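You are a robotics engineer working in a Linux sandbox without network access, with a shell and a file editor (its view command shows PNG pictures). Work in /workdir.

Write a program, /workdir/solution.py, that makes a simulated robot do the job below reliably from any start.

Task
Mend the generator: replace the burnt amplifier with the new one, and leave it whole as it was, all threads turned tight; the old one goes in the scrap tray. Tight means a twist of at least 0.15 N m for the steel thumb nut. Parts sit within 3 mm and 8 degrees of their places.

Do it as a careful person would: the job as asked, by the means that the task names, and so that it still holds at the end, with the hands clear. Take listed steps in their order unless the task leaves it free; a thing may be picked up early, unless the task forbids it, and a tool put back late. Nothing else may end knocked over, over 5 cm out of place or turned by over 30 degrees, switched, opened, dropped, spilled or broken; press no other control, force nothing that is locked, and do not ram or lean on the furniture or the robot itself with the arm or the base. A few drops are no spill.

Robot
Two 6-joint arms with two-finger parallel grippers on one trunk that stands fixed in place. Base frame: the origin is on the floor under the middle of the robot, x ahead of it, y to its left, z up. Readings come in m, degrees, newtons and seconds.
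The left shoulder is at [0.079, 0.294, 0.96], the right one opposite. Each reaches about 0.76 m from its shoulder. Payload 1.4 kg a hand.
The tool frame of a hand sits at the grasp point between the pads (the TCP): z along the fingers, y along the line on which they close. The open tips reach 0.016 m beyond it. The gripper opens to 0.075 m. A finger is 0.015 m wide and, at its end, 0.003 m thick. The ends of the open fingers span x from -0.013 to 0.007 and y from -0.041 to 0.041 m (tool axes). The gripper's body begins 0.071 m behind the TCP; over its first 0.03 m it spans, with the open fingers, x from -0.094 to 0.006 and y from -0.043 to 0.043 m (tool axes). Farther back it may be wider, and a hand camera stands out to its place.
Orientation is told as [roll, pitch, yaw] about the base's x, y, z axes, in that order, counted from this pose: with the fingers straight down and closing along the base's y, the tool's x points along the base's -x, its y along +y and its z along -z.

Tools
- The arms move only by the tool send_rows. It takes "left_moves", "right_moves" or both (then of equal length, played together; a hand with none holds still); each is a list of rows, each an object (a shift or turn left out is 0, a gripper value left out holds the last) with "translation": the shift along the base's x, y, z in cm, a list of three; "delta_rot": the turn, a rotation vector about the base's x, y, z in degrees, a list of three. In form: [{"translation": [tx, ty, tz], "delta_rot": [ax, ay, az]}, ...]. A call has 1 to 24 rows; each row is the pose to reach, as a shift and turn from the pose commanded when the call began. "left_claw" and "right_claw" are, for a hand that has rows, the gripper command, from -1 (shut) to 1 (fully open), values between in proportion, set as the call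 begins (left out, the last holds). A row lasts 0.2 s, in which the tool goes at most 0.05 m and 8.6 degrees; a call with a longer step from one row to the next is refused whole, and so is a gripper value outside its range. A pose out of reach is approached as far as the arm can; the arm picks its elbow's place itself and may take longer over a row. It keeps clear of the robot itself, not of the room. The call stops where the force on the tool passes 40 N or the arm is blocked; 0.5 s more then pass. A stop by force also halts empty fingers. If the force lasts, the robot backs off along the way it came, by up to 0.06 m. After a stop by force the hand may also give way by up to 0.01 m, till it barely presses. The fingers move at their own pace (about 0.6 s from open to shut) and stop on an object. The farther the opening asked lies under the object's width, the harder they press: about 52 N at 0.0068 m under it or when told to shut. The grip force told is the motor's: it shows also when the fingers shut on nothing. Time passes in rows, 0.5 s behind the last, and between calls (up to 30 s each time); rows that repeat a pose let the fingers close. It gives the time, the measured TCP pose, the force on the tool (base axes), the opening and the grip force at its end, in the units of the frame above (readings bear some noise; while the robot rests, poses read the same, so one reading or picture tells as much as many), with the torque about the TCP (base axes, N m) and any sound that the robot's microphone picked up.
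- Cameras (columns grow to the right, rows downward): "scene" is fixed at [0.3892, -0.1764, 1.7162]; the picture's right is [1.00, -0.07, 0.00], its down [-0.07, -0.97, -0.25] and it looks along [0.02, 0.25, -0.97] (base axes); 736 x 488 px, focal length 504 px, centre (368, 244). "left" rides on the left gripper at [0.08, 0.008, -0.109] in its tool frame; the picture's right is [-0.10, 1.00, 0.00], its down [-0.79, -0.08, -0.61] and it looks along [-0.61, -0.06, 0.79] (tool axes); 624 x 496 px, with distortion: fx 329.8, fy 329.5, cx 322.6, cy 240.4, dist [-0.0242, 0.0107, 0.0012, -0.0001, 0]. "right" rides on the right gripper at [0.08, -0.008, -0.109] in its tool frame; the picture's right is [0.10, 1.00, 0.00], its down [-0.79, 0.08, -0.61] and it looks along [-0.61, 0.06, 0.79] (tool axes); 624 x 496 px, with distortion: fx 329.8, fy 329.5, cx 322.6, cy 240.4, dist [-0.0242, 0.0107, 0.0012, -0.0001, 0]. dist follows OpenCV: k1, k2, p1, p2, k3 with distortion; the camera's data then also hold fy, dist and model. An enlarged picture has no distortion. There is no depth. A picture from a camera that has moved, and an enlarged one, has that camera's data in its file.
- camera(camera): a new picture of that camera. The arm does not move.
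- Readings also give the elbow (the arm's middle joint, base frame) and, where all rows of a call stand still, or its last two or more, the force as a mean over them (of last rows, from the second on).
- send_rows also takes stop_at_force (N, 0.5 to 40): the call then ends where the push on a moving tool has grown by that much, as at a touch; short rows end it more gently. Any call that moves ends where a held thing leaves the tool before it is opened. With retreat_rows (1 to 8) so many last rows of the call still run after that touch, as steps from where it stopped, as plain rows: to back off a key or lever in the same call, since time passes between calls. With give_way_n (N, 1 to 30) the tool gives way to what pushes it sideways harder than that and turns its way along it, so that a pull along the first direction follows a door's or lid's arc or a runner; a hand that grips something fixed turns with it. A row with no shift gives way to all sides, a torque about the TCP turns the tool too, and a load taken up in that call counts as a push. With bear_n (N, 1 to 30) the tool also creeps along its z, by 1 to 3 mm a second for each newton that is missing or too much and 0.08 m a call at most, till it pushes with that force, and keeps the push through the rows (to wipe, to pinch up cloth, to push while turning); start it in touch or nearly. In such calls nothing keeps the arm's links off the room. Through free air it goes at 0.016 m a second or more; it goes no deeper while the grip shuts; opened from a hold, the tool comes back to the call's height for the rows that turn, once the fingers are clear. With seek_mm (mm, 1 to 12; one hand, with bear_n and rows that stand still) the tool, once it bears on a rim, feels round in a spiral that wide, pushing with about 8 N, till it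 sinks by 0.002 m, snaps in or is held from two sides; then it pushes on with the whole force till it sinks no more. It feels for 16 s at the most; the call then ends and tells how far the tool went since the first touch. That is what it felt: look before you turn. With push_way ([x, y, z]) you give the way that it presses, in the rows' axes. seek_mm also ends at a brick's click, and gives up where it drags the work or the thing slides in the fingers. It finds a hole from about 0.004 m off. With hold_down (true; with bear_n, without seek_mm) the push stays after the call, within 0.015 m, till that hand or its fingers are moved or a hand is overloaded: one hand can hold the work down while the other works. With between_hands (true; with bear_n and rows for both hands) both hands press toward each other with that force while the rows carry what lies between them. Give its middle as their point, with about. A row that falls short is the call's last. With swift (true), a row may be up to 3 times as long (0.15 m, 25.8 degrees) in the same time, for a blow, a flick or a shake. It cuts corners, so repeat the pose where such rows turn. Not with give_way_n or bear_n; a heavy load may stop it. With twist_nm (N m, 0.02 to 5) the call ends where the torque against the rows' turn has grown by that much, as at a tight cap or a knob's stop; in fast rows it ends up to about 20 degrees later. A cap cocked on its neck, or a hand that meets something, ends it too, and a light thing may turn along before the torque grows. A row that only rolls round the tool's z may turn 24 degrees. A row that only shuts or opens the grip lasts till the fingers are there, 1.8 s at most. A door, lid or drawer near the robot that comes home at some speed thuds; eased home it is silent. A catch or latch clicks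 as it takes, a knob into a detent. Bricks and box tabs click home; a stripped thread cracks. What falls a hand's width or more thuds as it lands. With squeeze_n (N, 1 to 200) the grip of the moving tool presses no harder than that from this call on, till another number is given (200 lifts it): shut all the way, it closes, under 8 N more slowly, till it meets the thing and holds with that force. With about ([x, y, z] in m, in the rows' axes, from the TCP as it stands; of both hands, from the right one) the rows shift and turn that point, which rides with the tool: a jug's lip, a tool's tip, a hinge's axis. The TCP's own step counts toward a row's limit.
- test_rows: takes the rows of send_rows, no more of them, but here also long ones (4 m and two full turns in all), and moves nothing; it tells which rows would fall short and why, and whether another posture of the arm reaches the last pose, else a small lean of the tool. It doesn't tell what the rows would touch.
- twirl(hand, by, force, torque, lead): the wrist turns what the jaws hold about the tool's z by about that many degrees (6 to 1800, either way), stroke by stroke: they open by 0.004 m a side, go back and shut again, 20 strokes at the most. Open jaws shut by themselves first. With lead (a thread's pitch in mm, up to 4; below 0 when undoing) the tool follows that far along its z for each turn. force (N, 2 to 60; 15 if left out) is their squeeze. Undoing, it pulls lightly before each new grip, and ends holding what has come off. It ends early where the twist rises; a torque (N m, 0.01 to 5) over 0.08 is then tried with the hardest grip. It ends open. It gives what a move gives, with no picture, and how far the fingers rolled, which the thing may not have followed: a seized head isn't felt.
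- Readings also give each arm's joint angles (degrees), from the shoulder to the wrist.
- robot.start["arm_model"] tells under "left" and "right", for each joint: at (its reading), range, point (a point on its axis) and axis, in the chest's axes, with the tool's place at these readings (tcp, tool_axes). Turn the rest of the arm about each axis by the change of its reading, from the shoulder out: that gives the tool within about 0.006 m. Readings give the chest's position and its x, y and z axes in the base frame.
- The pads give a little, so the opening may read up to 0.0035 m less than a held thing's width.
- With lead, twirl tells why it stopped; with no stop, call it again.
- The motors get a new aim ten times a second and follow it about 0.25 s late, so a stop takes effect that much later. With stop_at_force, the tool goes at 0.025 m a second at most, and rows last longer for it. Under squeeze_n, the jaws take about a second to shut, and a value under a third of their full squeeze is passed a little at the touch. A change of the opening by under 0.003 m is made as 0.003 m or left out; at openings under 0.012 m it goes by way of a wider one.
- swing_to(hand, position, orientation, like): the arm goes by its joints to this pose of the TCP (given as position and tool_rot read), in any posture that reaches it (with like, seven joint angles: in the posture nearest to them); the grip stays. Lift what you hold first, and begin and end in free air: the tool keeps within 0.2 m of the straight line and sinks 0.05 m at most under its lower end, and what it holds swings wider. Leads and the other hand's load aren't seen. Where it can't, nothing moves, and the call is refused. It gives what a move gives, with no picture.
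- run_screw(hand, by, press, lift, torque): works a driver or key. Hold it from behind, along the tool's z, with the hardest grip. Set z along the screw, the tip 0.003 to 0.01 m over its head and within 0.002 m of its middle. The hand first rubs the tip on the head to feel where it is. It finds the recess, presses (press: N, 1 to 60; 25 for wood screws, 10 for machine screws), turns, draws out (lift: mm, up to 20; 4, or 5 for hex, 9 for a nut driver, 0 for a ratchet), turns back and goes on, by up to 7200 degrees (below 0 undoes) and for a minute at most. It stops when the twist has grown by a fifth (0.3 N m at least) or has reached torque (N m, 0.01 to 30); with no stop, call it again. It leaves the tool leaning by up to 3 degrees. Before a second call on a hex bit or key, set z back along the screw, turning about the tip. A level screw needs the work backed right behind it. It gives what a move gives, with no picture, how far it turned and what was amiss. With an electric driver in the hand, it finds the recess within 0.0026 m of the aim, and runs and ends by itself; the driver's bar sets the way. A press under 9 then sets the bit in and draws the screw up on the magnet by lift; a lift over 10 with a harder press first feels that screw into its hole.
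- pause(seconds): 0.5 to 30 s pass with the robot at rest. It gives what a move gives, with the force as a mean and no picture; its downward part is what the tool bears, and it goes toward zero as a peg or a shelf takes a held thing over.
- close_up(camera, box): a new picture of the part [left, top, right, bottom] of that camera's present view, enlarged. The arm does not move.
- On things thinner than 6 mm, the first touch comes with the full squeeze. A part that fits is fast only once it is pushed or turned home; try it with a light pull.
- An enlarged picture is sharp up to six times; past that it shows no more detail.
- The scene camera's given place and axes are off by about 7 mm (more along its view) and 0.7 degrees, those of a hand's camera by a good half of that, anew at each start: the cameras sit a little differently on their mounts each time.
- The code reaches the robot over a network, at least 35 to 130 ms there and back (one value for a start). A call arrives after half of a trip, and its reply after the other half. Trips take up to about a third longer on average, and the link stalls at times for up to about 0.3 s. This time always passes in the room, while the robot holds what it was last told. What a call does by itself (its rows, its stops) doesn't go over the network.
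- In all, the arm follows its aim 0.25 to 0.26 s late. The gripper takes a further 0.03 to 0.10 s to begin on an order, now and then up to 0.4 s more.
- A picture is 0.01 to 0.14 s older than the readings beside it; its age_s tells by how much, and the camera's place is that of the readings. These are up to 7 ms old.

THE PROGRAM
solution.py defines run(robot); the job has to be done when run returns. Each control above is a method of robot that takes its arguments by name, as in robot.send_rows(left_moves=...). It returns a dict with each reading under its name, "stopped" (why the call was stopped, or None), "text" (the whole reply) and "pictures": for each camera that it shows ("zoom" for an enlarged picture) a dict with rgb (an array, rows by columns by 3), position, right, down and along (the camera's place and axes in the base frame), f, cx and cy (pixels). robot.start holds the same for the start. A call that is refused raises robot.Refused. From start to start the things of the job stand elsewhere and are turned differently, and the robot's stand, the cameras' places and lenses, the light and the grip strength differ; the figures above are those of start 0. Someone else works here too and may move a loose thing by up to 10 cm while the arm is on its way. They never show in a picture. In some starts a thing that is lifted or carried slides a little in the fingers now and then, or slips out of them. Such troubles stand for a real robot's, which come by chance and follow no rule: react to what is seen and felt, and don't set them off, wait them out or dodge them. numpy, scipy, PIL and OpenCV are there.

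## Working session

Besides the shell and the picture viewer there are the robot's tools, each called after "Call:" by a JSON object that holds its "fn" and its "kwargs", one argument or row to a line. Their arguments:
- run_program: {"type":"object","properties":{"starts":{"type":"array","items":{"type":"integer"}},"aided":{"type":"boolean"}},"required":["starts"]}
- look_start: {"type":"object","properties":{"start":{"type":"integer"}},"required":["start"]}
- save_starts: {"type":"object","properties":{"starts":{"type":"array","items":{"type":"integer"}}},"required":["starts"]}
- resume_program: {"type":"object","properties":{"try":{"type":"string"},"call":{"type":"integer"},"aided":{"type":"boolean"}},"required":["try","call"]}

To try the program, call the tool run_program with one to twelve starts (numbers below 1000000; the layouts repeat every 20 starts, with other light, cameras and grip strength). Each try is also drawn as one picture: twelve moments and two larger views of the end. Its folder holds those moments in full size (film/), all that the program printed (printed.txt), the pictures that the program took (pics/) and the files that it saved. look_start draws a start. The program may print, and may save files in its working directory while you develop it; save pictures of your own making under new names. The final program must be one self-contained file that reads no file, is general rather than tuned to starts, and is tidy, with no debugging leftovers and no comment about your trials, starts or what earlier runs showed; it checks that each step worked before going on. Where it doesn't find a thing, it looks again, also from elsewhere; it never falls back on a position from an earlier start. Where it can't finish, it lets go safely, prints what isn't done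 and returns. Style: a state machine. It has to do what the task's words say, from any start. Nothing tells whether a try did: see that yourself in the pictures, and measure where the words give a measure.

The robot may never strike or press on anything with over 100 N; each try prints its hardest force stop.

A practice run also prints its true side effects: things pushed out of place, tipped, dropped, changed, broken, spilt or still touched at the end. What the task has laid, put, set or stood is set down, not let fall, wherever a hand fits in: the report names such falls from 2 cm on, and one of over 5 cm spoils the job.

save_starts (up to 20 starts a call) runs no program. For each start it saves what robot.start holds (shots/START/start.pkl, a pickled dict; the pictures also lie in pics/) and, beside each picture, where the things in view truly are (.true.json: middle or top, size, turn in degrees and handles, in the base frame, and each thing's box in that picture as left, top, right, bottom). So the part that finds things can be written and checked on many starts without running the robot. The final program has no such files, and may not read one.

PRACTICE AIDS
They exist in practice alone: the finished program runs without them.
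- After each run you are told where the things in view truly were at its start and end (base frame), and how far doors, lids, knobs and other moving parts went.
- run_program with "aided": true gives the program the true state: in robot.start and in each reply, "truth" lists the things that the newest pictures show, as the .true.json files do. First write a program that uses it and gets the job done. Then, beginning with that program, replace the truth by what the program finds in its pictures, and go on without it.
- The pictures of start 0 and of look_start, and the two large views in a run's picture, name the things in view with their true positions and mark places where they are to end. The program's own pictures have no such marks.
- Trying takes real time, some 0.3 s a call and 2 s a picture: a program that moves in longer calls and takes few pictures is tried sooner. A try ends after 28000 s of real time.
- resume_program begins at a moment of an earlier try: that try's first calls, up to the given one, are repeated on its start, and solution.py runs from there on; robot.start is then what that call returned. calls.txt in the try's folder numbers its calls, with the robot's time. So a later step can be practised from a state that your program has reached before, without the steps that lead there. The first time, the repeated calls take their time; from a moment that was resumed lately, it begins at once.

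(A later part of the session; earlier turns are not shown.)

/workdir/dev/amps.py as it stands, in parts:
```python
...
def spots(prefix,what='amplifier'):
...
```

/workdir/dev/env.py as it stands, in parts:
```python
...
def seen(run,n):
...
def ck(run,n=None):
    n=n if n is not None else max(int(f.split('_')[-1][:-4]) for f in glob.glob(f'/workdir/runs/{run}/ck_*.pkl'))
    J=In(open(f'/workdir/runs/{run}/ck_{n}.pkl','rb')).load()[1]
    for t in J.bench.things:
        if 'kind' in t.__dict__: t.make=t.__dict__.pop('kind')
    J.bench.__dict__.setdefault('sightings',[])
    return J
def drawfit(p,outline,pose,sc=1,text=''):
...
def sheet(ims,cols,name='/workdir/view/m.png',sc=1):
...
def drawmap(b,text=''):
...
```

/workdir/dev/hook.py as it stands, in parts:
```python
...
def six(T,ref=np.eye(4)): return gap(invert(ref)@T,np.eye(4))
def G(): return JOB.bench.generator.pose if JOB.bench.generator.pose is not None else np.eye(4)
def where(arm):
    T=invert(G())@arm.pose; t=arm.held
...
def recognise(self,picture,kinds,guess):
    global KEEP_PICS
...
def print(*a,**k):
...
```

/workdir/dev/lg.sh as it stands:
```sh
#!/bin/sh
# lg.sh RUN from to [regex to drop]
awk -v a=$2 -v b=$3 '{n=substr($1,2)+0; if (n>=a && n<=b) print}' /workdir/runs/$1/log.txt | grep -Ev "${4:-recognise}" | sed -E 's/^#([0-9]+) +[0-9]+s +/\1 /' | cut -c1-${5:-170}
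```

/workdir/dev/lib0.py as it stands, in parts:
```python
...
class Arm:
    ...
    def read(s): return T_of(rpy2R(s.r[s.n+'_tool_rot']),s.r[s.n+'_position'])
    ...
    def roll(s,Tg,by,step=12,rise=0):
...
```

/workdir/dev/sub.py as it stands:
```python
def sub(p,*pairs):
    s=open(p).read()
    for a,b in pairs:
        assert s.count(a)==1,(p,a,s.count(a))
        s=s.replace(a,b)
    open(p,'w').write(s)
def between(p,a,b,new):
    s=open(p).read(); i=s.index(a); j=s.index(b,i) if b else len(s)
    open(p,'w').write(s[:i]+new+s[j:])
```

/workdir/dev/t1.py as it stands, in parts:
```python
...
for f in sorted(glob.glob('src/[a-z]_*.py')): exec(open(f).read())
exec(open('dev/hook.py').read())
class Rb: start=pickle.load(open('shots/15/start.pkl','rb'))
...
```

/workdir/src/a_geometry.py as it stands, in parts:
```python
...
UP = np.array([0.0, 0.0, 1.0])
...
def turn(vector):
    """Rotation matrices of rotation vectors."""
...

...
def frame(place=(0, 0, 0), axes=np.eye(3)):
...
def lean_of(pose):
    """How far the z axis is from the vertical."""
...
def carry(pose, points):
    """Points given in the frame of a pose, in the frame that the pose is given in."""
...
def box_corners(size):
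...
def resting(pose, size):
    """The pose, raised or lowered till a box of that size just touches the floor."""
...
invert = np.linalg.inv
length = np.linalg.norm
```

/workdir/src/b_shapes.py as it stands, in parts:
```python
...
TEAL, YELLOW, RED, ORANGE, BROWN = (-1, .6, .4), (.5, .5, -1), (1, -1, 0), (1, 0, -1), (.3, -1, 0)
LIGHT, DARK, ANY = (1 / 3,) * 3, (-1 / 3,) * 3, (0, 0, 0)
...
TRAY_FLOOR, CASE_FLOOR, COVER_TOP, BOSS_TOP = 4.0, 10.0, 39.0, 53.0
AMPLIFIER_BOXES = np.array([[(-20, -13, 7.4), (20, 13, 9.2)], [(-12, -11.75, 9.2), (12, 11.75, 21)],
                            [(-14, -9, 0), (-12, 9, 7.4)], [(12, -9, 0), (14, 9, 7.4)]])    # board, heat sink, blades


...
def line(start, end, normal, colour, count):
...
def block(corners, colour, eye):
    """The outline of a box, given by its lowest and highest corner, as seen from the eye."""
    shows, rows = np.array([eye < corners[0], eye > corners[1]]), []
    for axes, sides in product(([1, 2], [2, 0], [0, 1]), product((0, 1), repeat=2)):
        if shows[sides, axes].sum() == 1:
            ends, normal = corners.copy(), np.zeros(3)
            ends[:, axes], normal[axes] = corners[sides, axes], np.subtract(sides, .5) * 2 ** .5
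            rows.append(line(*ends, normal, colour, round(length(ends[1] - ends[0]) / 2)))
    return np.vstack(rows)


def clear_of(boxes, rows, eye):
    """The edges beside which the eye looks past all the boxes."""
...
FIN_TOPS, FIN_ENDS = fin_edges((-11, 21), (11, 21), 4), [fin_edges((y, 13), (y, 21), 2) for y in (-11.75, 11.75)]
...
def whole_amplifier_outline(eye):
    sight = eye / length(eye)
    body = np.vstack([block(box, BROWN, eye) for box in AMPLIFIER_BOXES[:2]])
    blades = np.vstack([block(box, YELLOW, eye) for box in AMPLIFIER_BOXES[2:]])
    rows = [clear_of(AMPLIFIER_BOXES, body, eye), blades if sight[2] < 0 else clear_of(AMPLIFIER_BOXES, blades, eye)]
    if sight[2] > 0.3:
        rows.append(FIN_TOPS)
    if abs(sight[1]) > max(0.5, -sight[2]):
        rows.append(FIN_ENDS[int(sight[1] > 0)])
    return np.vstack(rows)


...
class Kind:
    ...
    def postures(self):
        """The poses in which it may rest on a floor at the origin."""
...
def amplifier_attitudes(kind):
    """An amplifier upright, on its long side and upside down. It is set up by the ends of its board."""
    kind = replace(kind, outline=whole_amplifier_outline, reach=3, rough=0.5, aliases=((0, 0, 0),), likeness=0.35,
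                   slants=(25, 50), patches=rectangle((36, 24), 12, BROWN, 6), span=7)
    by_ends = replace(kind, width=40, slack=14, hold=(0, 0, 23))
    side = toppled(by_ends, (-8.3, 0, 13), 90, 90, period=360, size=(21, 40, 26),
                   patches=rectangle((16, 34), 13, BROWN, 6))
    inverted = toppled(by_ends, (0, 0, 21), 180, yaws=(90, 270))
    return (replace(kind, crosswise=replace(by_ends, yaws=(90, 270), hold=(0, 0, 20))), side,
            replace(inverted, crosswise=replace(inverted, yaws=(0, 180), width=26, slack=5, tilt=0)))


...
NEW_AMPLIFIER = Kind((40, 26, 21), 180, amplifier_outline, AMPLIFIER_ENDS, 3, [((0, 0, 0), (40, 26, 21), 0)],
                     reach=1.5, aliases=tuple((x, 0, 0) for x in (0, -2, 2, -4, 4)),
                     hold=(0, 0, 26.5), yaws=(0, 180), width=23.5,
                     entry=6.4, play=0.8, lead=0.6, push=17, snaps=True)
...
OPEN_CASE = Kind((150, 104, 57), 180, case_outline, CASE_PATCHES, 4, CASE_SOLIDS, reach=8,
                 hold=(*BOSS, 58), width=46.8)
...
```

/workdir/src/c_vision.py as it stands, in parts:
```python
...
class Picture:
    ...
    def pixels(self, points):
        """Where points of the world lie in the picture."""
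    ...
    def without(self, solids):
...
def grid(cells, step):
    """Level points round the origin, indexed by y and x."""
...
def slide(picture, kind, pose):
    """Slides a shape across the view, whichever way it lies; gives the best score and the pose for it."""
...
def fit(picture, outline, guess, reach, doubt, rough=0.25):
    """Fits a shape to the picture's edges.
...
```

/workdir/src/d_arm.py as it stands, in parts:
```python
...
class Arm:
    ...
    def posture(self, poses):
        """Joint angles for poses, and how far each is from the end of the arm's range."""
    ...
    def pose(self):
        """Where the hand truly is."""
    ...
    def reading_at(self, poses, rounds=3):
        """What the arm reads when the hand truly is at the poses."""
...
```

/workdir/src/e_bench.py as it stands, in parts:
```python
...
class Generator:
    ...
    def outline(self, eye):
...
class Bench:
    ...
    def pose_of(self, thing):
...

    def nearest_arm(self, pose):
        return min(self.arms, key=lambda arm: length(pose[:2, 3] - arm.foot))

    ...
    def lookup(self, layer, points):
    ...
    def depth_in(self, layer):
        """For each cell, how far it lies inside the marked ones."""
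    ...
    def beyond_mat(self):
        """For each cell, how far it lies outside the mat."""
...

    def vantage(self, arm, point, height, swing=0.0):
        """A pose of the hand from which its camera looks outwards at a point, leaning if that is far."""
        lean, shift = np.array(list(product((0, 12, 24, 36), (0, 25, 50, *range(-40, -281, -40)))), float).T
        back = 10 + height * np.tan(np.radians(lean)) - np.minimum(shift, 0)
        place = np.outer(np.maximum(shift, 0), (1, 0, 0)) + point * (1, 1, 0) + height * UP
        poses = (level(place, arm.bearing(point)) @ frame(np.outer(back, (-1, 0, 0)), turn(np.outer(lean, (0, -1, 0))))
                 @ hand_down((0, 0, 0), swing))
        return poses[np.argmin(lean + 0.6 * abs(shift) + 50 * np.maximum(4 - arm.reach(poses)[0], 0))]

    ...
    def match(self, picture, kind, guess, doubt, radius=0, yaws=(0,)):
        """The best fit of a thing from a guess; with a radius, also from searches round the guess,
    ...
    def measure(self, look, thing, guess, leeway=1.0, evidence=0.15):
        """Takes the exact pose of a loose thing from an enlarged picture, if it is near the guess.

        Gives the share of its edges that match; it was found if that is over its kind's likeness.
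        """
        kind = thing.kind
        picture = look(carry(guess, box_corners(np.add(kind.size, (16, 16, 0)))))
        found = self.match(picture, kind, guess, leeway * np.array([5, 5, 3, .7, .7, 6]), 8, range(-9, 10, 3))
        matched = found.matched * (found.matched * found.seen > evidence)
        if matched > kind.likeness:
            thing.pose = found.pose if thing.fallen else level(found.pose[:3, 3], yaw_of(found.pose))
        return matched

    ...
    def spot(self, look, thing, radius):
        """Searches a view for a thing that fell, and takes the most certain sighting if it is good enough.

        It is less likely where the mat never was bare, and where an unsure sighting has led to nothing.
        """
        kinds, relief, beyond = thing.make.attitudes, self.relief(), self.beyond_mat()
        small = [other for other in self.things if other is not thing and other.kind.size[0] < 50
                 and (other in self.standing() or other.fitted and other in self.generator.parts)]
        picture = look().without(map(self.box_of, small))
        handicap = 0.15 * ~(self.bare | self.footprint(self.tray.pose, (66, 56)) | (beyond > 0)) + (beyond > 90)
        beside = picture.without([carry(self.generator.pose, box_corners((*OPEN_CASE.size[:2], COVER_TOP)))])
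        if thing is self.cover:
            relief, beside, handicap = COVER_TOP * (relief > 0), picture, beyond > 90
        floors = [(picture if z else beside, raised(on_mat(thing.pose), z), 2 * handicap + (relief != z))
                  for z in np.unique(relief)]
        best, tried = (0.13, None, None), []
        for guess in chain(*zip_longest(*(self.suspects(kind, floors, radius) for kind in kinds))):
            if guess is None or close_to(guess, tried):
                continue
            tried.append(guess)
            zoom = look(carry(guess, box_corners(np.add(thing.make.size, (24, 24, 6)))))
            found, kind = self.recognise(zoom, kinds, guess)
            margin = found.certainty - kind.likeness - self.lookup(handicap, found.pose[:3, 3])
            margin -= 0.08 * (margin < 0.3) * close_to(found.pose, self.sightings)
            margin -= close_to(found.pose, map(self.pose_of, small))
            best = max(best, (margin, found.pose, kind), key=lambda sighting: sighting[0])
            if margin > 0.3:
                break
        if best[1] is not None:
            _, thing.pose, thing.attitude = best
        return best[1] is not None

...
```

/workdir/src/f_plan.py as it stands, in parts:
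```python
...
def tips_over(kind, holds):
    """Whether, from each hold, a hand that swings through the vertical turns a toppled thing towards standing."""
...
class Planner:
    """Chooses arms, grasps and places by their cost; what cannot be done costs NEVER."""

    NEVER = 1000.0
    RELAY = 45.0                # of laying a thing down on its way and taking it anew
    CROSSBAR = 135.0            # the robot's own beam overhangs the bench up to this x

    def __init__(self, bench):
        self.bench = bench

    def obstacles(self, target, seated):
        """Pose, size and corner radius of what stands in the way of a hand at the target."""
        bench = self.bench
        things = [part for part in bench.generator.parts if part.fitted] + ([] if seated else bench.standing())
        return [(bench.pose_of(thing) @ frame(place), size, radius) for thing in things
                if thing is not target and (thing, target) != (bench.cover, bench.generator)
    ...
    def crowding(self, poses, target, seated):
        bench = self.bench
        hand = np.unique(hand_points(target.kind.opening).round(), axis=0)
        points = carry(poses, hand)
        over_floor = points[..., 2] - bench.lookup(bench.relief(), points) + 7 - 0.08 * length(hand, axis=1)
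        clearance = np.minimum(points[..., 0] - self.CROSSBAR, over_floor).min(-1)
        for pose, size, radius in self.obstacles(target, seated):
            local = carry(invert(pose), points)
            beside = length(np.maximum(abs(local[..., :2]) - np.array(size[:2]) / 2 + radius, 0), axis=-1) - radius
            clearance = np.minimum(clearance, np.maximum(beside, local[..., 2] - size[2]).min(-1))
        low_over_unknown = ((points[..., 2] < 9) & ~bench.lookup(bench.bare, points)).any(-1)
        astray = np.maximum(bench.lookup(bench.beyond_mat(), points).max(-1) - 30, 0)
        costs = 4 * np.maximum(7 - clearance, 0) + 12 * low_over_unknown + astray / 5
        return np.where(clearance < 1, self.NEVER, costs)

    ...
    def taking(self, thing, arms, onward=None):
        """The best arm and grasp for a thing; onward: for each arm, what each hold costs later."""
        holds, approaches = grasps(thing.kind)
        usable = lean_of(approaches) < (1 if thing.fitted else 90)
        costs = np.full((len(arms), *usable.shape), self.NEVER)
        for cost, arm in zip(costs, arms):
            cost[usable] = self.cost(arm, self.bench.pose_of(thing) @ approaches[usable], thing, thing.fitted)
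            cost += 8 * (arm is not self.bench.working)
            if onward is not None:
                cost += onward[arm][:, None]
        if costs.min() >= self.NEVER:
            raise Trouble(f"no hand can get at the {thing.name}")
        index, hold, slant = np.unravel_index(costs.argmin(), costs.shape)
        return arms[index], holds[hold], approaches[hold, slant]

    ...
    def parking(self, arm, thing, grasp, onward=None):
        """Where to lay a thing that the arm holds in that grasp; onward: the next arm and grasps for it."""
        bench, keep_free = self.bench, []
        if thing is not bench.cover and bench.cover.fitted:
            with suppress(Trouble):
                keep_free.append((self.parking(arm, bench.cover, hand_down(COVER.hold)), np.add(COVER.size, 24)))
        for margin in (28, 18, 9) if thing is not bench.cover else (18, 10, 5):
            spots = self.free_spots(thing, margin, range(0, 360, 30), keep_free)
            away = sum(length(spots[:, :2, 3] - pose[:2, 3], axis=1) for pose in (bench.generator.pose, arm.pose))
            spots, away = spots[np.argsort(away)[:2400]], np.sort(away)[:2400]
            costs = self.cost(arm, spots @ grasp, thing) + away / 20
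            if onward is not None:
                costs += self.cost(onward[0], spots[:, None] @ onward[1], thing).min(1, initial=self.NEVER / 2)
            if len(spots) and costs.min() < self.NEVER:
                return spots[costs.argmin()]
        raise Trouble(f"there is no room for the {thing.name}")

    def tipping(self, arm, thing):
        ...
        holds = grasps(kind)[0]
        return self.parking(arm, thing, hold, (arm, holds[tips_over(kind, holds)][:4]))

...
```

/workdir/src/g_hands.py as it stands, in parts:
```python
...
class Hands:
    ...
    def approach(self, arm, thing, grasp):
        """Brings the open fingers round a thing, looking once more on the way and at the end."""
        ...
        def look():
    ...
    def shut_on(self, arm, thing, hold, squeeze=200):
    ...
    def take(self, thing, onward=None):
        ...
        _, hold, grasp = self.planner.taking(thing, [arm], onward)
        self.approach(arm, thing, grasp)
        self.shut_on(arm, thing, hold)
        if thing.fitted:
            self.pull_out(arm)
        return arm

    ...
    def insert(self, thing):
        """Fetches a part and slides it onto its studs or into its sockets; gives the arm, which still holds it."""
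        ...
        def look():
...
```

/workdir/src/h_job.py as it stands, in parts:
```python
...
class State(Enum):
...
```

```bash
cd /workdir && ls runs/037_start81 | grep -v ck_; sed -n 277,282p runs/037_start81/calls.txt | cut -c1-300; dev/lg.sh 037_start81 270 281; dev/lg.sh 037_start79 186 196; ls runs/037_start81/pics | head -3
```

```text
calls.txt
film
film.png
log.txt
pics
printed.txt
seen
solution.py
277 648.3 s send_rows
278 648.5 s close_up
279 651.8 s send_rows
280 652.8 s send_rows
281 654.3 s send_rows
282 657.6 s send_rows
271 SPOT cover 160 True 0 [-113.7   38.5   29.1] l22 TRUTH [([-132, 41, 36], 3, 22)]
271 taking: left yaw-0 lean21
271 take cover
271 taking: left yaw-0 lean21
271 taking: left yaw-0 lean21
273 measure: cover True m=0.93 s=0.76 G[-112.5   38.2   28.6    0.4  -22.3    2.3] d[ 0.7 -1.  -0.5]
275 measure: cover True m=0.98 s=0.58 G[-112.9   38.4   28.4    0.5  -22.2    2.4] d[-0.1  0.4 -0.2]
276 shut_on: hand[-117.6   50.5   52.5] y3 l1 F[-0.2 -0.1 -0.2] Mz0.01 op46.4
276 lay L G[-199   91    0]y90l0
278 regard: True m=0.99 s=0.62 grip[ -3.6 -12.   24. ] tilt[20.6 -0.1] moved[-0.7  0.7  0.   0.1  0.  -0.1]
279 !! the left forearm leant on something, up to 7 N
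281 seek cover
187 measure: left nut True m=0.86 s=1.00 G[ 52.3 100.2   0.7   0.3  -0.1  44.9] d[ 0.1  1.4 -1. ]
190 measure: left nut True m=0.91 s=1.00 G[52.3 99.4  0.7  0.1 -0.3 44.9] d[-0.6 -0.6 -0.1]
191 shut_on: hand[40.9 99.5 18.7] y-0 l42 F[-0.1  0.   0.4] Mz-0.03 op23.4
191 tipping: tip84 hand G[-106  114   31]y105l42
191 lay L G[-102   98   18]y111l84
193 !! the left forearm leant on something, up to 9 N
194 regard: True m=0.93 s=0.74 grip[ 2.8 -0.  21.8] tilt[-38.    0.3] moved[-0.  -0.2 -0.7  0.3 -0.2  0.3]
195 !! the left forearm leant on something, up to 15 N
000_left.json
000_left.png
000_right.json
```

View /workdir/runs/037_start81/film.png

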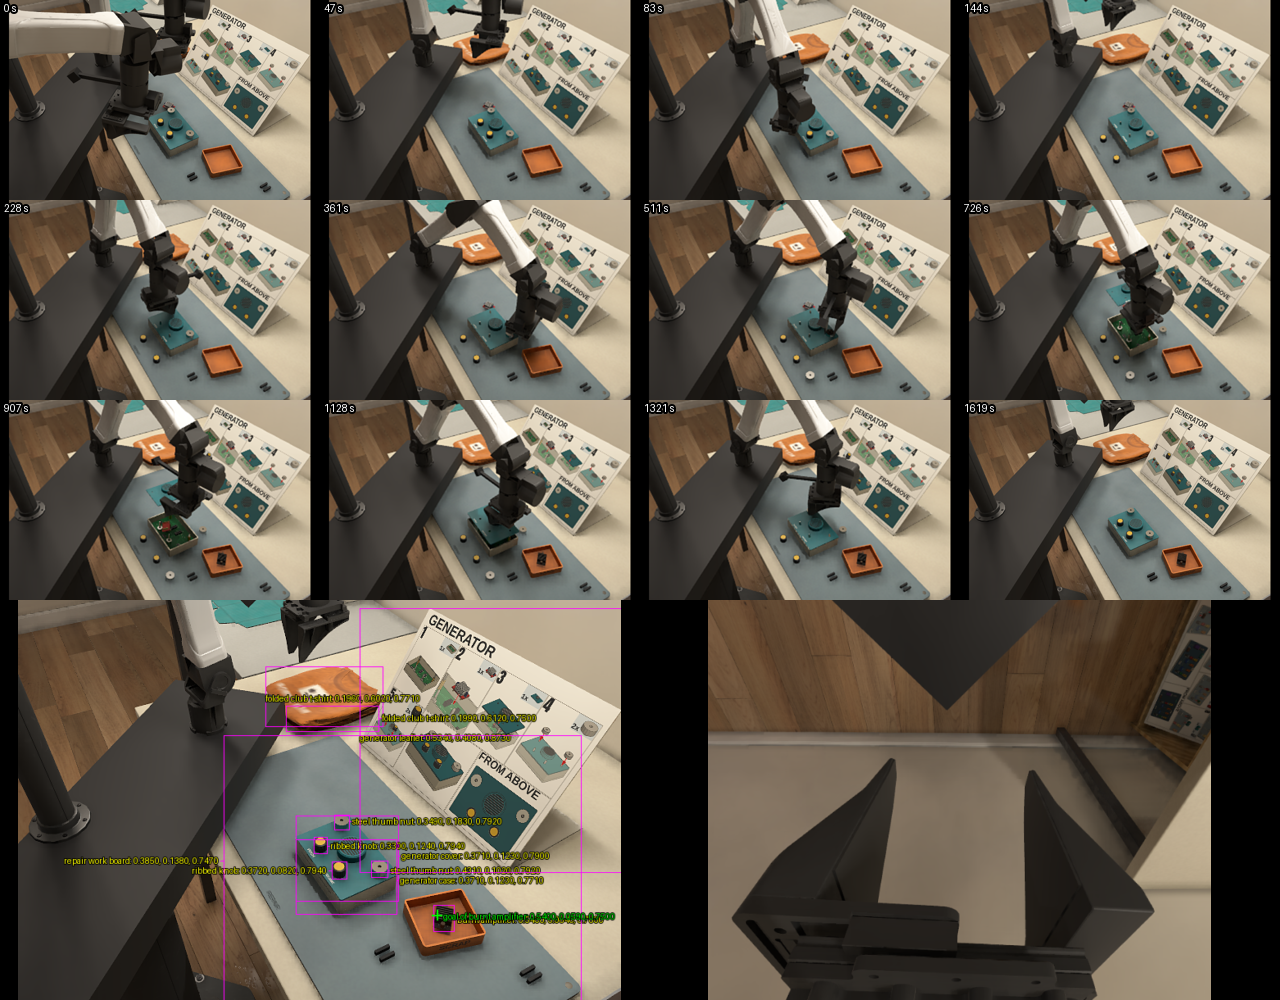

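```bash
cd /workdir && cp -r src old/src_037 && cat > /tmp/d2.py <<'E'
exec(open('/workdir/dev/env.py').read())
ims=[]
for run,n in (('037_start85',295),('037_start79',487),('037_start89',390),('037_start89',409),('037_start82',241),('037_start85',339)):
    p,k,g,f,G=seen(run,n)
    c=p.pixels(carry(f,[(0,0,12)]))[0].astype(int); s=2
    im=drawfit(p,k.outline,f,sc=s); x0,y0=np.clip(c*s-(290,290),0,(624*s-580,496*s-580)); ims.append(im[y0:y0+580,x0:x0+580])
sheet(ims,3,sc=.9)
E
python3 /tmp/d2.py
```

```text
(no output)
```

View /workdir/view/m.png

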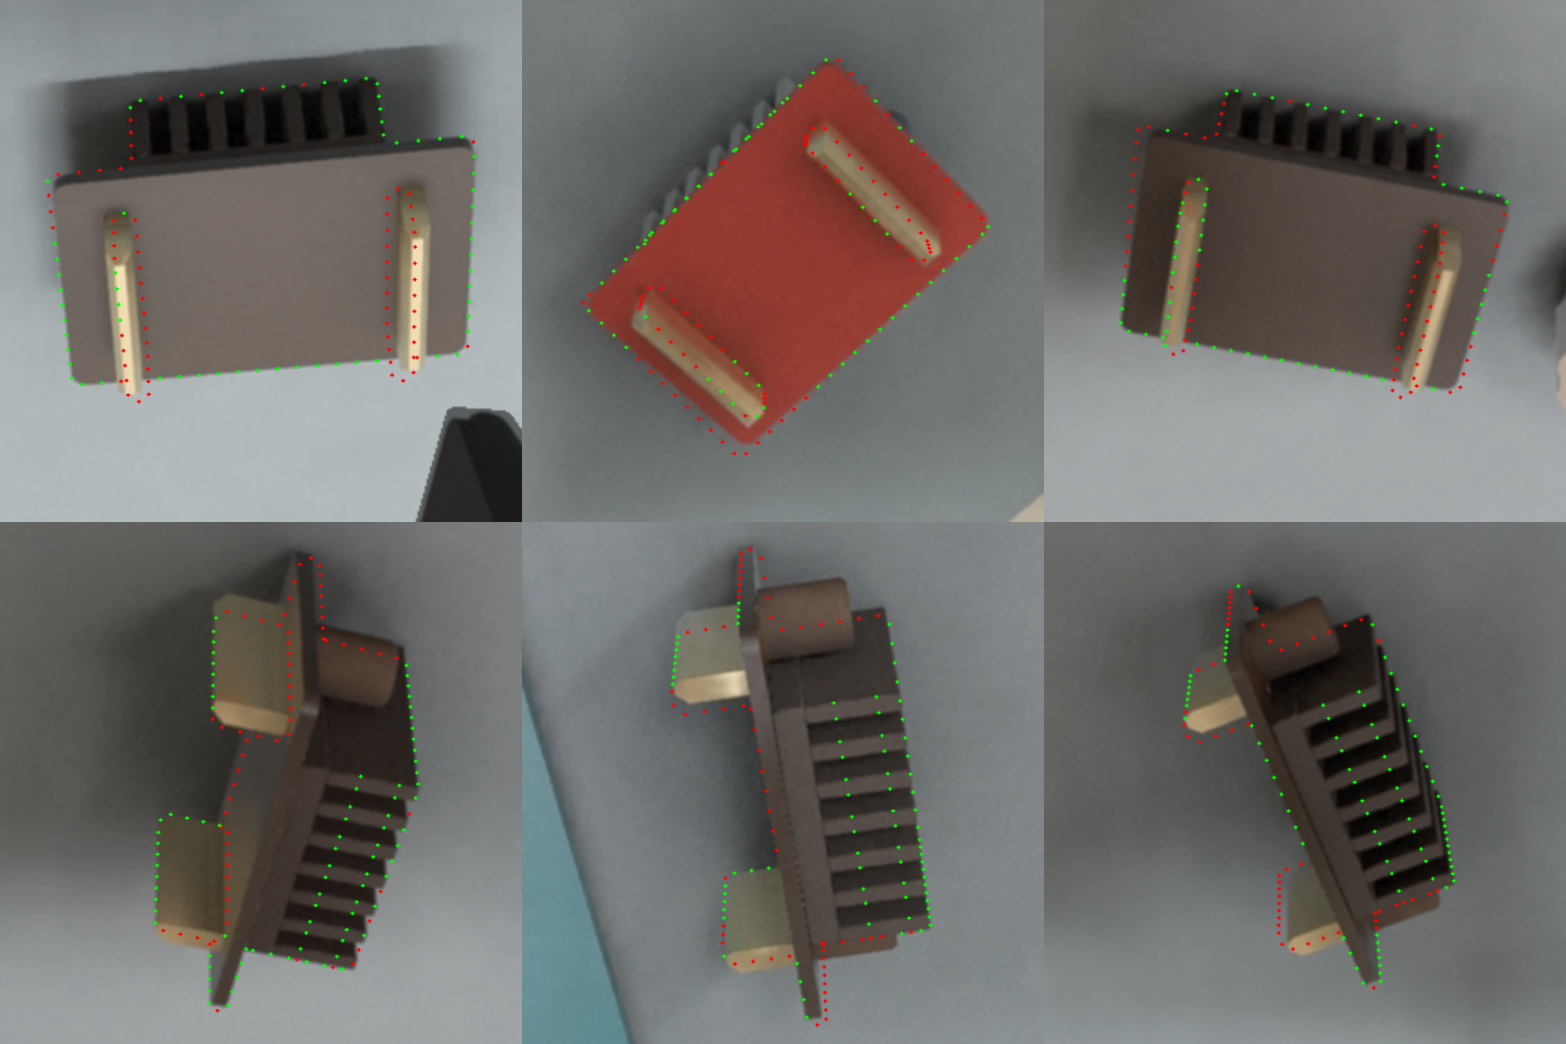

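```bash
cd /workdir && cat > /tmp/d3.py <<'E'
exec(open('/workdir/dev/env.py').read())
cases=[('037_start85',295),('037_start79',487),('037_start89',390),('037_start89',409),('037_start82',241),('037_start85',339),('037_start78',370),('037_start79',503),('037_start81',415),('037_start84',272),('037_start87',330),('037_start87',427),('037_start78',316),('037_start79',564),('037_start83',235),('037_start89',288),('037_start81',396)]
D=[]
for run,n in cases:
    p,k,g,f,G=seen(run,n); T=k.outline.args[0] if k.tilt else np.eye(4); D.append([p,f@T])
def block(corners, colour, eye):
    shows, rows = np.array([eye < corners[0], eye > corners[1]]), []
    for axes, sides in product(([1, 2], [2, 0], [0, 1]), product((0, 1), repeat=2)):
        if shows[sides, axes].sum() == 1:
            ends, normal = corners.copy(), np.zeros(3)
            ends[:, axes], normal[axes] = corners[sides, axes], np.subtract(sides, .5) * 2 ** .5
            rows.append(line(*ends, normal, colour, round(length(np.cross(ends[1] - ends[0], eye)) / length(eye) / 1.7)))
    return np.vstack(rows)
q=dict(bx=19.8,by=13,bl=7.6,bh=9.2,sx=12,sy=11.75,c=14,t=1,ly=8.5,lz=.4)
def model(q,col=(.3,.8,-.8)):
    B=np.array([[(-q['bx'],-q['by'],q['bl']),(q['bx'],q['by'],q['bh'])],[(-q['sx'],-q['sy'],q['bh']),(q['sx'],q['sy'],21)],
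      [(-q['c']-q['t'],-q['ly'],q['lz']),(-q['c']+q['t'],q['ly'],q['bl'])],[(q['c']-q['t'],-q['ly'],q['lz']),(q['c']+q['t'],q['ly'],q['bl'])],[(-19,-3,9.2),(19,3,17.2)]])
    def o(eye):
        sight = eye / length(eye)
        body = np.vstack([block(box, BROWN, eye) for box in B[:2]])
        blades = np.vstack([block(box, col, eye) for box in B[2:4]])
        rows = [clear_of(B, body, eye), blades if sight[2] < 0 else clear_of(B, blades, eye)]
        if sight[2] > 0.3: rows.append(FIN_TOPS)
        if abs(sight[1]) > max(0.5, -sight[2]): rows.append(FIN_ENDS[int(sight[1] > 0)])
        return np.vstack(rows)
    return o
def score(q,keep=False,**k):
    o=model(q,**k); r=[]
    for d in D:
        f=fit(d[0],o,d[1],1.2,[5,5,5,4,4,4],.35); r.append(f.matched)
        if keep: d[1]=fit(d[0],o,d[1],3,[5,5,5,4,4,4],.5).pose
    return np.array(r)
score(q,True); best=score(q).mean(); print(best)
for step in (.4,.25):
    for k in q:
        for s in (step,-step):
            while True:
                t=dict(q); t[k]+=s; v=score(t).mean()
                if v>best+.001: best,q=v,t
                else: break
    score(q,True); best=score(q).mean(); print(best,{k:round(v,2) for k,v in q.items()},flush=True)
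np.set_printoptions(precision=2)
print(score(q))
for col in (YELLOW,(.3,.8,-.8),(0,1,-.8),(0,1,-1),(.2,1,-.7),ANY): print(col,score(q,col=col).mean())
sheet([cv2.resize(drawfit(d[0],model(q),d[1]),None,fx=.6,fy=.6) for d in D[:16]],4)
E
time python3 /tmp/d3.py
```

```text
0.7440541456444965
0.787703914337194 {'bx': 20.2, 'by': 13, 'bl': 7.6, 'bh': 8.8, 'sx': 12.4, 'sy': 11.75, 'c': 14, 't': 1, 'ly': 9.3, 'lz': 0.8}
0.7897223356203666 {'bx': 20.2, 'by': 13, 'bl': 7.6, 'bh': 8.8, 'sx': 12.15, 'sy': 12.0, 'c': 14, 't': 1, 'ly': 9.3, 'lz': 0.8}
[0.8  0.74 0.76 0.73 0.78 0.82 0.8  0.73 0.79 0.84 0.73 0.74 0.91 0.9  0.93 0.56 0.87]
(0.5, 0.5, -1) 0.7934936775697627
(0.3, 0.8, -0.8) 0.7897223356203666
(0, 1, -0.8) 0.7850145519701421
(0, 1, -1) 0.7906168903309936
(0.2, 1, -0.7) 0.7830544067844891
(0, 0, 0) 0.7936689409453164
real	0m19.809s
user	0m19.905s
sys	0m0.080s
```

```bash
cd /workdir && cat > /tmp/e1.py <<'E'
exec(open('/workdir/dev/sub.py').read())
sub('src/b_shapes.py',
('''AMPLIFIER_BOXES = np.array([[(-20, -13, 7.4), (20, 13, 9.2)], [(-12, -11.75, 9.2), (12, 11.75, 21)],
                            [(-14, -9, 0), (-12, 9, 7.4)], [(12, -9, 0), (14, 9, 7.4)]])    # board, heat sink, blades
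''','''AMPLIFIER_BOXES = np.array([[(-20, -13, 7.5), (20, 13, 9)], [(-12, -12, 9), (12, 12, 21)],     # board, heat sink
                            [(-15, -9, .7), (-13, 9, 7.5)], [(13, -9, .7), (15, 9, 7.5)],       # blades
                            [(-19, -3, 9), (19, 3, 17)]])                                       # capacitors
'''),
('''            rows.append(line(*ends, normal, colour, round(length(ends[1] - ends[0]) / 2)))
''','''            in_sight = length(np.cross(ends[1] - ends[0], eye)) / length(eye)
            rows.append(line(*ends, normal, colour, round(in_sight / 1.7)))
'''),
('AMPLIFIER_BOXES[2:]])','AMPLIFIER_BOXES[2:4]])'))
E
python3 /tmp/e1.py; cat > dev/t_amp2.py <<'E'
exec(open('/workdir/dev/env.py').read()); sys.path.insert(0,'/workdir/dev'); from amps import spots
cv2.setNumThreads(1)
b=ck('037_start79',768).bench; T_,F_=[],[]; seen_=Counter()
for run,n,t,T,cs in spots('037'):
    if not T or ' 400 ' in t: continue
    c0,yaw,tilt=T[0]; key=(run,t.split()[1],tuple(round(x/8) for x in c0),tilt); 
    for c in cs:
        p,k,g,f,G=seen(run,c[0]); gg=(invert(G)@g)[:3,3]; d=length(gg[:2]-c0[:2])
        if d<32 and not seen_[key]: seen_[key]+=1; T_.append((run,c[0],tilt,c))
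        if d>70 and c[2]>.46 and seen_[run]<5: seen_[run]+=1; F_.append((run,c[0],None,c))
L=(T_+F_)[int(sys.argv[1])::2]
for run,n,tilt,c in L:
    p,k,g,f,G=seen(run,n); f,k=b.recognise(p,NEW_AMPLIFIER.attitudes,g)
    T=k.outline.args[0] if k.tilt else np.eye(4); a=np.degrees(np.arccos((f.pose@T)[2,2]))
    print(run[-2:],n,'truth',tilt,f'was {c[1]}+{c[4]} {c[2]:.2f} now {k.tilt}+{lean_of(f.pose):.0f} ({a:.0f}) {f.certainty:.2f} z{f.pose[2,3]:.0f}','' if tilt is None or abs(a-tilt)<15 else 'WRONG',flush=True)
E
export OMP_NUM_THREADS=1; (python3 dev/t_amp2.py 0 > /tmp/a0.txt & python3 dev/t_amp2.py 1 > /tmp/a1.txt; wait); cat /tmp/a0.txt /tmp/a1.txt | sort -k4,4 | sed 's/truth //'
```

```text
78 302 0 was 0+2 0.94 now 0.0+1 (1) 0.97 z-4 
78 316 0 was 0+3 0.89 now 0.0+3 (3) 0.78 z-0 
78 431 0 was 0+1 0.82 now 0.0+25 (25) 0.55 z15 WRONG
79 353 0 was 0+3 0.80 now 0.0+3 (3) 0.70 z-2 
79 564 0 was 0+1 0.85 now 0.0+1 (1) 0.85 z-3 
80 289 0 was 0+4 0.60 now 0.0+16 (16) 0.62 z11 WRONG
81 300 0 was 0+4 0.79 now 0.0+13 (13) 0.84 z12 
81 321 0 was 0+1 0.93 now 0.0+1 (1) 0.91 z-2 
81 431 0 was 0+0 0.86 now 0.0+1 (1) 0.81 z-1 
83 235 0 was 0+0 0.93 now 0.0+0 (0) 0.90 z0 
85 360 0 was 0+0 0.76 now 0.0+1 (1) 0.75 z-0 
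87 451 0 was 0+1 0.82 now 0.0+1 (1) 0.84 z-2 
87 515 0 was 0+1 0.86 now 180+10 (170) 0.51 z7 WRONG
89 450 0 was 0+1 0.94 now 0.0+0 (0) 0.97 z-3 
83 222 1 was 0+1 0.71 now 0.0+1 (1) 0.82 z11 
82 209 148 was 180+27 0.44 now 180+29 (151) 0.65 z14 
81 392 156 was 180+23 0.52 now 180+18 (162) 0.84 z15 
79 418 180 was 0+21 0.40 now 90+47 (73) 0.43 z10 WRONG
79 483 180 was 180+16 0.49 now 180+11 (169) 0.62 z-4 
83 283 180 was 0+57 0.62 now 0.0+57 (57) 0.54 z12 WRONG
85 294 180 was 180+7 0.59 now 180+1 (179) 0.89 z-3 
85 412 180 was 0+53 0.42 now 0.0+54 (54) 0.48 z31 WRONG
86 710 180 was 180+23 0.49 now 180+1 (179) 0.88 z0 
87 304 180 was 180+5 0.56 now 180+1 (179) 0.76 z0 
89 288 180 was 180+8 0.55 now 180+0 (180) 0.68 z-3 
89 390 180 was 180+4 0.58 now 180+0 (180) 0.89 z-3 
79 337 4 was 0+2 0.77 now 0.0+3 (3) 0.78 z10 
89 498 56 was 90+34 0.63 now 90+34 (56) 0.70 z-0 
81 307 6 was 0+2 0.74 now 0.0+1 (1) 0.74 z8 
78 370 95 was 90+5 0.70 now 90+5 (95) 0.78 z-0 
78 403 95 was 0+17 0.50 now 90+24 (114) 0.64 z6 WRONG
79 503 95 was 90+5 0.60 now 90+5 (95) 0.69 z1 
79 521 95 was 90+12 0.45 now 90+6 (96) 0.70 z0 
79 541 95 was 90+6 0.52 now 90+6 (96) 0.71 z1 
81 415 95 was 90+3 0.70 now 90+2 (92) 0.82 z1 
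82 241 95 was 90+4 0.58 now 90+3 (93) 0.80 z1 
82 261 95 was 90+4 0.51 now 90+32 (112) 0.53 z11 WRONG
84 272 95 was 90+4 0.70 now 90+4 (93) 0.86 z-0 
85 339 95 was 90+5 0.64 now 90+5 (95) 0.86 z-2 
87 330 95 was 90+4 0.58 now 90+5 (95) 0.70 z1 
87 426 95 was 90+5 0.53 now 90+7 (97) 0.65 z-2 
89 409 95 was 90+5 0.61 now 90+5 (95) 0.77 z-2 
78 375 None was 180+49 0.47 now 180+49 (131) 0.27 z1 
78 377 None was 180+49 0.47 now 90+21 (107) 0.35 z-8 
78 399 None was 90+53 0.49 now 0.0+52 (52) 0.42 z21 
78 400 None was 90+53 0.52 now 0.0+49 (49) 0.39 z8 
79 398 None was 0+60 0.52 now 0.0+4 (4) 0.40 z5 
79 400 None was 0+52 0.50 now 0.0+46 (46) 0.37 z26 
79 415 None was 0+58 0.52 now 90+55 (79) 0.47 z30 
79 432 None was 0+51 0.47 now 180+0 (180) 0.28 z11 
79 452 None was 0+56 0.53 now 90+50 (85) 0.43 z20 
80 290 None was 180+49 0.50 now 180+48 (132) 0.41 z10 
81 394 None was 0+49 0.51 now 0.0+47 (47) 0.38 z22 
81 397 None was 0+49 0.51 now 0.0+47 (47) 0.42 z24 
81 413 None was 0+54 0.48 now 0.0+25 (25) 0.39 z21 
81 430 None was 90+50 0.53 now 180+52 (128) 0.43 z18 
82 203 None was 0+58 0.49 now 0.0+2 (2) 0.33 z17 
82 204 None was 90+48 0.53 now 180+49 (131) 0.35 z13 
82 215 None was 0+59 0.58 now 0.0+56 (56) 0.51 z39 
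82 216 None was 0+58 0.59 now 0.0+49 (49) 0.47 z22 
82 222 None was 0+65 0.48 now 0.0+58 (58) 0.40 z18 
83 290 None was 0+56 0.50 now 180+1 (179) 0.30 z16 
83 321 None was 0+13 0.56 now 0.0+27 (27) 0.47 z19 
83 322 None was 90+28 0.60 now 0.0+23 (23) 0.52 z25 
83 323 None was 90+28 0.57 now 0.0+21 (21) 0.50 z18 
83 332 None was 90+50 0.49 now 180+52 (128) 0.31 z6 
84 268 None was 0+51 0.47 now 180+3 (177) 0.37 z25 
84 269 None was 180+47 0.56 now 180+47 (133) 0.38 z17 
84 271 None was 180+51 0.49 now 90+32 (75) 0.41 z19 
84 276 None was 90+50 0.48 now 180+48 (132) 0.35 z20 
84 278 None was 90+47 0.53 now 90+26 (75) 0.37 z12 
85 297 None was 0+48 0.48 now 0.0+48 (48) 0.33 z12 
85 300 None was 0+51 0.55 now 90+52 (107) 0.32 z13 
85 316 None was 90+48 0.48 now 0.0+23 (23) 0.24 z10 
85 319 None was 0+61 0.51 now 0.0+56 (56) 0.40 z27 
85 419 None was 0+63 0.56 now 0.0+57 (57) 0.40 z14 
87 301 None was 180+47 0.49 now 0.0+32 (32) 0.34 z-1 
87 305 None was 180+52 0.47 now 0.0+1 (1) 0.36 z-15 
87 332 None was 180+52 0.63 now 0.0+50 (50) 0.40 z28 
87 333 None was 0+51 0.51 now 90+55 (73) 0.42 z22 
87 334 None was 0+26 0.48 now 180+26 (154) 0.39 z8 
88 330 None was 0+56 0.48 now 0.0+56 (56) 0.44 z16 
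88 394 None was 0+61 0.47 now 0.0+3 (3) 0.40 z6 
88 402 None was 0+25 0.48 now 0.0+28 (28) 0.42 z21 
88 436 None was 0+60 0.52 now 0.0+6 (6) 0.40 z9 
88 438 None was 0+56 0.52 now 0.0+50 (50) 0.51 z5 
89 295 None was 180+54 0.52 now 0.0+26 (26) 0.34 z10 
89 299 None was 0+49 0.48 now 0.0+56 (56) 0.41 z26 
89 323 None was 0+58 0.49 now 0.0+2 (2) 0.34 z7 
89 327 None was 0+58 0.49 now 0.0+48 (48) 0.32 z23 
89 335 None was 90+63 0.59 now 0.0+50 (50) 0.50 z23 
```

```bash
cd /workdir && cat > /tmp/e2.py <<'E'
exec(open('/workdir/dev/sub.py').read())
between('src/e_bench.py','    def recognise(','    def spot(','''    def recognise(self, picture, kinds, guess):
        """The best fit, and its kind, for a thing that lies in an unknown way near the guess."""
        fits, doubt = [], [10, 10, 6, 8, 8, 10]
        for kind, slanting in product(kinds, (False, True)):
            starts = [slide(picture, kind, frame(guess[:3, 3]) @ pose)
                      for pose in kind.postures() if (lean_of(pose) > 1) == slanting]
            starts.sort(key=lambda start: -start[0])
            fits += [(self.match(picture, kind, pose, doubt), kind) for _, pose in starts[:4]]
        rank = lambda pair: lean_of(pair[0].pose) / 600 - pair[0].certainty
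        for (found, kind), shift in product(sorted(fits, key=rank)[:2], 3.5 * grid(1, 1).reshape(-1, 3)[[1, 3, 5, 7]]):
            fits.append((self.match(picture, kind, found.pose @ frame(shift), doubt), kind))
        return min(fits, key=rank)

''')
E
python3 /tmp/e2.py; grep -n "def between" -A8 dev/sub.py; export OMP_NUM_THREADS=1; (python3 dev/t_amp2.py 0 > /tmp/b0.txt & python3 dev/t_amp2.py 1 > /tmp/b1.txt; wait); cat /tmp/b0.txt /tmp/b1.txt | sort -k4,4 | sed 's/truth //' | grep -v None | awk '{printf "%s/%s t%s %s %s %s %s; ", $1,$2,$3,$8,$10,$11,$12} NR%3==0{print ""}'; echo; cat /tmp/b?.txt | grep None | awk '{print $11,$9}' | sort -r | head -12 | tr '\n' ';'
```

```text
7:def between(p,a,b,new):
8-    s=open(p).read(); i=s.index(a); j=s.index(b,i) if b else len(s)
9-    open(p,'w').write(s[:i]+new+s[j:])
78/302 t0 0.0+1 0.97 z-4 ; 78/316 t0 0.0+3 0.78 z-0 ; 78/431 t0 0.0+0 0.77 z-1 ; 
79/353 t0 0.0+3 0.70 z-2 ; 79/564 t0 0.0+1 0.85 z-3 ; 80/289 t0 0.0+7 0.65 z17 ; 
81/300 t0 0.0+13 0.84 z12 ; 81/321 t0 0.0+1 0.91 z-2 ; 81/431 t0 0.0+1 0.81 z-1 ; 
83/235 t0 0.0+0 0.90 z0 ; 85/360 t0 0.0+1 0.75 z-0 ; 87/451 t0 0.0+1 0.84 z-2 ; 
87/515 t0 0.0+1 0.80 z-2 ; 89/450 t0 0.0+0 0.97 z-3 ; 83/222 t1 0.0+2 0.77 z12 ; 
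82/209 t148 90+58 0.66 z20 ; 81/392 t156 180+18 0.84 z15 ; 79/418 t180 0.0+13 0.40 z8 WRONG; 
79/483 t180 180+11 0.62 z-4 ; 83/283 t180 180+1 0.63 z-0 ; 85/294 t180 180+1 0.89 z-3 ; 
85/412 t180 0.0+55 0.50 z29 WRONG; 86/710 t180 180+1 0.88 z0 ; 87/304 t180 180+1 0.76 z0 ; 
89/288 t180 180+0 0.68 z-3 ; 89/390 t180 180+0 0.89 z-3 ; 79/337 t4 0.0+12 0.84 z26 ; 
89/498 t56 90+34 0.70 z-0 ; 81/307 t6 0.0+5 0.79 z12 ; 78/370 t95 90+5 0.78 z-0 ; 
78/403 t95 90+4 0.76 z-1 ; 79/503 t95 90+5 0.69 z0 ; 79/521 t95 90+6 0.70 z0 ; 
79/541 t95 90+6 0.71 z1 ; 81/415 t95 90+2 0.82 z1 ; 82/241 t95 90+5 0.81 z1 ; 
82/261 t95 90+5 0.81 z0 ; 84/272 t95 90+4 0.88 z0 ; 85/339 t95 90+4 0.87 z-3 ; 
87/330 t95 90+5 0.72 z2 ; 87/426 t95 90+7 0.65 z-2 ; 89/409 t95 90+5 0.77 z-2 ; 

0.54 0.0+4;0.54 0.0+23;0.53 0.0+48;0.51 0.0+48;0.51 0.0+22;0.50 0.0+50;0.50 0.0+50;0.48 90+56;0.48 0.0+42;0.46 180+59;0.46 0.0+6;0.45 0.0+4;
```

```bash
cd /workdir && cat > /tmp/e3.py <<'E'
exec(open('/workdir/dev/sub.py').read())
sub('src/b_shapes.py',('likeness=0.35,','likeness=0.42,'))
between('src/e_bench.py','    def recognise(','    def spot(','''    def recognise(self, picture, kinds, guess):
        """The best fit, and its kind, for a thing that lies in an unknown way near the guess."""
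        fits, doubt, relief = [], [10, 10, 6, 8, 8, 10], self.relief()

        def rank(pair):
            found, kind = pair
            afloat = (found.pose - resting(found.pose, kind.size))[2, 3] - self.lookup(relief, found.pose[:3, 3])
            return lean_of(found.pose) / 600 + min(abs(afloat) / 150, 0.1) - found.certainty

        for kind, slanting in product(kinds, (False, True)):
            starts = [slide(picture, kind, frame(guess[:3, 3]) @ pose)
                      for pose in kind.postures() if (lean_of(pose) > 1) == slanting]
            starts.sort(key=lambda start: -start[0])
            fits += [(self.match(picture, kind, pose, doubt), kind) for _, pose in starts[:4]]
        for (found, kind), way in product(sorted(fits, key=rank)[:2], range(0, 360, 90)):
            fits.append((self.match(picture, kind, found.pose @ frame(3.5 * turn(way * UP)[0]), doubt), kind))
        return min(fits, key=rank)

''')
sub('src/e_bench.py',
('''    def nearest_arm(''','''    def body(self):
        """The corners of the generator without what stands on it."""
        return carry(self.generator.pose, box_corners((*OPEN_CASE.size[:2], COVER_TOP)))

    def nearest_arm('''),
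('''    def vantage(''','''    def enlarged(self, look, pose, size):
        """An enlarged picture of a box; without the generator where that may stand in front of it."""
        picture = look(carry(pose, box_corners(size)))
        if self.generator.pose is None or pose[2, 3] > 15:
            return picture
        places = carry(invert(self.generator.pose), [pose[:3, 3], picture.pose[:3, 3]])[:, :2]
        thing, eye = np.trunc(np.clip(2 * places / OPEN_CASE.size[:2], -1, 1))
        return picture.without([self.body()]) if thing.any() and (thing * eye < 1).all() else picture

    def vantage('''),
('''        picture = look(carry(guess, box_corners(np.add(kind.size, (16, 16, 0)))))
        found = self.match(picture, kind, guess, leeway''','''        picture = self.enlarged(look, guess, np.add(kind.size, (16, 16, 0)))
        found = self.match(picture, kind, guess, leeway'''),
('''        beside = picture.without([carry(self.generator.pose, box_corners((*OPEN_CASE.size[:2], COVER_TOP)))])
''','''        beside = picture.without([self.body()])
'''),
('''            zoom = look(carry(guess, box_corners(np.add(thing.make.size, (24, 24, 6)))))
            found, kind = self.recognise(zoom, kinds, guess)
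''','''            zoom = self.enlarged(look, guess, np.add(thing.make.size, (24, 24, 6)))
            found, kind = self.recognise(zoom, kinds, guess)
'''),
('''            _, thing.pose, thing.attitude = best
''','''            _, pose, thing.attitude = best
            thing.pose = max(pose, resting(pose, thing.kind.size), key=lambda each: each[2, 3])
'''))
E
python3 /tmp/e3.py; grep -n "generator.pose is None\|def find\|def detect" src/*.py
```

```text
src/e_bench.py:152:        if self.generator.pose is None or pose[2, 3] > 15:
src/e_bench.py:274:    def detect(self, look, picture, thing, around, radius, leeway=1.0):
src/e_bench.py:281:    def find(self, thing):
src/h_job.py:62:        if bench.generator.pose is None:
```

```bash
cd /workdir && cat > /tmp/e4.py <<'E'
exec(open('/workdir/dev/sub.py').read())
sub('src/f_plan.py',
('''    CROSSBAR = 135.0            # the robot's own beam overhangs the bench up to this x
''','''    CROSSBAR = 135.0            # the robot's own beam overhangs the bench up to this x
    WRIST = box_corners((110, 90, 130)) + (-60, 0, -240)        # in the tool frame
'''),
('''        self.bench = bench

''','''        self.bench = bench
        self.failed = []        # poses of the hand in which it did not get hold of a thing

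'''),
('''        astray = np.maximum(bench.lookup(bench.beyond_mat(), points).max(-1) - 30, 0)
        costs = 4 * np.maximum(7 - clearance, 0) + 12 * low_over_unknown + astray / 5
''','''        hand_out, wrist_out = (bench.lookup(bench.beyond_mat(), each).max(-1)
                               for each in (points, carry(poses, self.WRIST)))
        astray = np.maximum(hand_out - 30, 0) / 5 + np.maximum(wrist_out - 50, 0) * (lean_of(poses) > 15)
        costs = 4 * np.maximum(7 - clearance, 0) + 12 * low_over_unknown + astray
'''),
('''        for cost, arm in zip(costs, arms):
            cost[usable] = self.cost(arm, self.bench.pose_of(thing) @ approaches[usable], thing, thing.fitted)
''','''        poses = self.bench.pose_of(thing) @ approaches[usable]
        in_vain = sum((length(miss[:, :2], axis=1) < 20) & (length(miss[:, 3:], axis=1) < 50)
                      for miss in (gap(poses, pose) for pose in self.failed))
        for cost, arm in zip(costs, arms):
            cost[usable] = self.cost(arm, poses, thing, thing.fitted) + 50 * in_vain
'''),
('''        """Where to lay a thing that the arm holds in that grasp; onward: the next arm and grasps for it."""
''','''        """Where to lay a thing that the arm holds in that grasp: close by, and well inside the mat
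        if it can roll. onward: the next arm and grasps for it."""
'''),
('''            spots, away = spots[np.argsort(away)[:2400]]''','''            if not thing.make.period:
                away += 5 * np.maximum(100 - bench.lookup(bench.depth_in(bench.beyond_mat() == 0), spots[:, :3, 3]), 0)
            spots, away = spots[np.argsort(away)[:2400]]'''),
('''(arm, holds[tips_over(kind, holds)][:4]))''','''(arm, holds[tips_over(kind, holds) & (lean_of(holds) > 40)][:4]))'''))
sub('src/g_hands.py',
('''        self.approach(arm, thing, grasp)
        self.shut_on(arm, thing, hold)
        if thing.fitted:
''','''        self.planner.failed.append(self.bench.pose_of(thing) @ grasp)
        self.approach(arm, thing, grasp)
        self.shut_on(arm, thing, hold)
        self.planner.failed.clear()
        if thing.fitted:
'''))
sub('dev/env.py',("    J.bench.__dict__.setdefault('sightings',[])\n","    J.bench.__dict__.setdefault('sightings',[]); J.hands.planner.__dict__.setdefault('failed',[])\n"))
sub('dev/hook.py',("    return JOB\ndef run","    JOB.hands.planner.__dict__.setdefault('failed',[])\n    return JOB\ndef run"))
E
python3 /tmp/e4.py; cat > /tmp/d4.py <<'E'
exec(open('/workdir/dev/env.py').read())
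ims=[]
for s in range(78,90):
    run=f'037_start{s}'; ns=sorted(int(f.split('_')[-1][:-4]) for f in glob.glob(f'/workdir/runs/{run}/ck_*.pkl'))
    for n in ns:
        J=ck(run,n)
        if J.state is State.PULL_KNOBS: break
    b=J.bench; P=J.hands.planner; G=b.generator.pose; out=[]; t0=time.time()
    for t in [*b.knobs,*b.nuts,b.cover]:
        arm,hold,_=P.taking(t,[b.nearest_arm(G)]); arm.remainder=np.eye(4); arm.read=arm.reading_at(b.pose_of(t)@hold); arm.joints=arm.posture(arm.read)[0]
        t.fitted=False; t.grip=invert(hold); t.pose=P.parking(arm,t,hold); t.grip=None; out.append(tuple((invert(G)@t.pose)[:2,3].round().astype(int).tolist()))
    print(s,G[:2,3],out,f'{time.time()-t0:.0f}s'); ims.append(drawmap(b,str(s)))
sheet(ims,4,sc=.9)
E
python3 /tmp/d4.py
```

```text
78 [410.9  96. ] [(-31, 96), (115, -53), (-112, -73), (-257, 98), (-150, 69)] 3s
79 [362.7 108.7] [(-124, -15), (124, -15), (-158, 42), (-102, 98), (17, 126)] 2s
80 [353.6 130. ] [(1, 101), (123, -27), (69, 99), (124, 41), (-118, 109)] 2s
81 [380.7 108.6] [(-126, -39), (10, 97), (-58, 97), (78, 97), (-199, 91)] 2s
82 [341.9  97.1] [(-5, 98), (119, -49), (63, 98), (-253, 122), (-146, 71)] 2s
83 [424.9 163.4] [(-4, 95), (119, -8), (52, 105), (7, 151), (-134, 101)] 4s
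84 [411.5 171.8] [(-13, 98), (55, 98), (-24, 155), (44, 155), (-132, 103)] 3s
85 [363.5  59.1] [(-12, 99), (56, 98), (123, 7), (112, 109), (-149, 21)] 2s
86 [377.6  88.3] [(-127, -13), (122, -10), (110, 92), (-139, 44), (-4, 125)] 2s
87 [374.6 173.6] [(117, -1), (105, 78), (-8, 100), (48, 112), (-149, 60)] 4s
88 [410.9 203.1] [(-14, 99), (123, -12), (42, 111), (122, 56), (-133, 102)] 4s
89 [351.2  55.6] [(-17, 99), (51, 98), (129, 18), (117, -61), (-148, 71)] 3s
```

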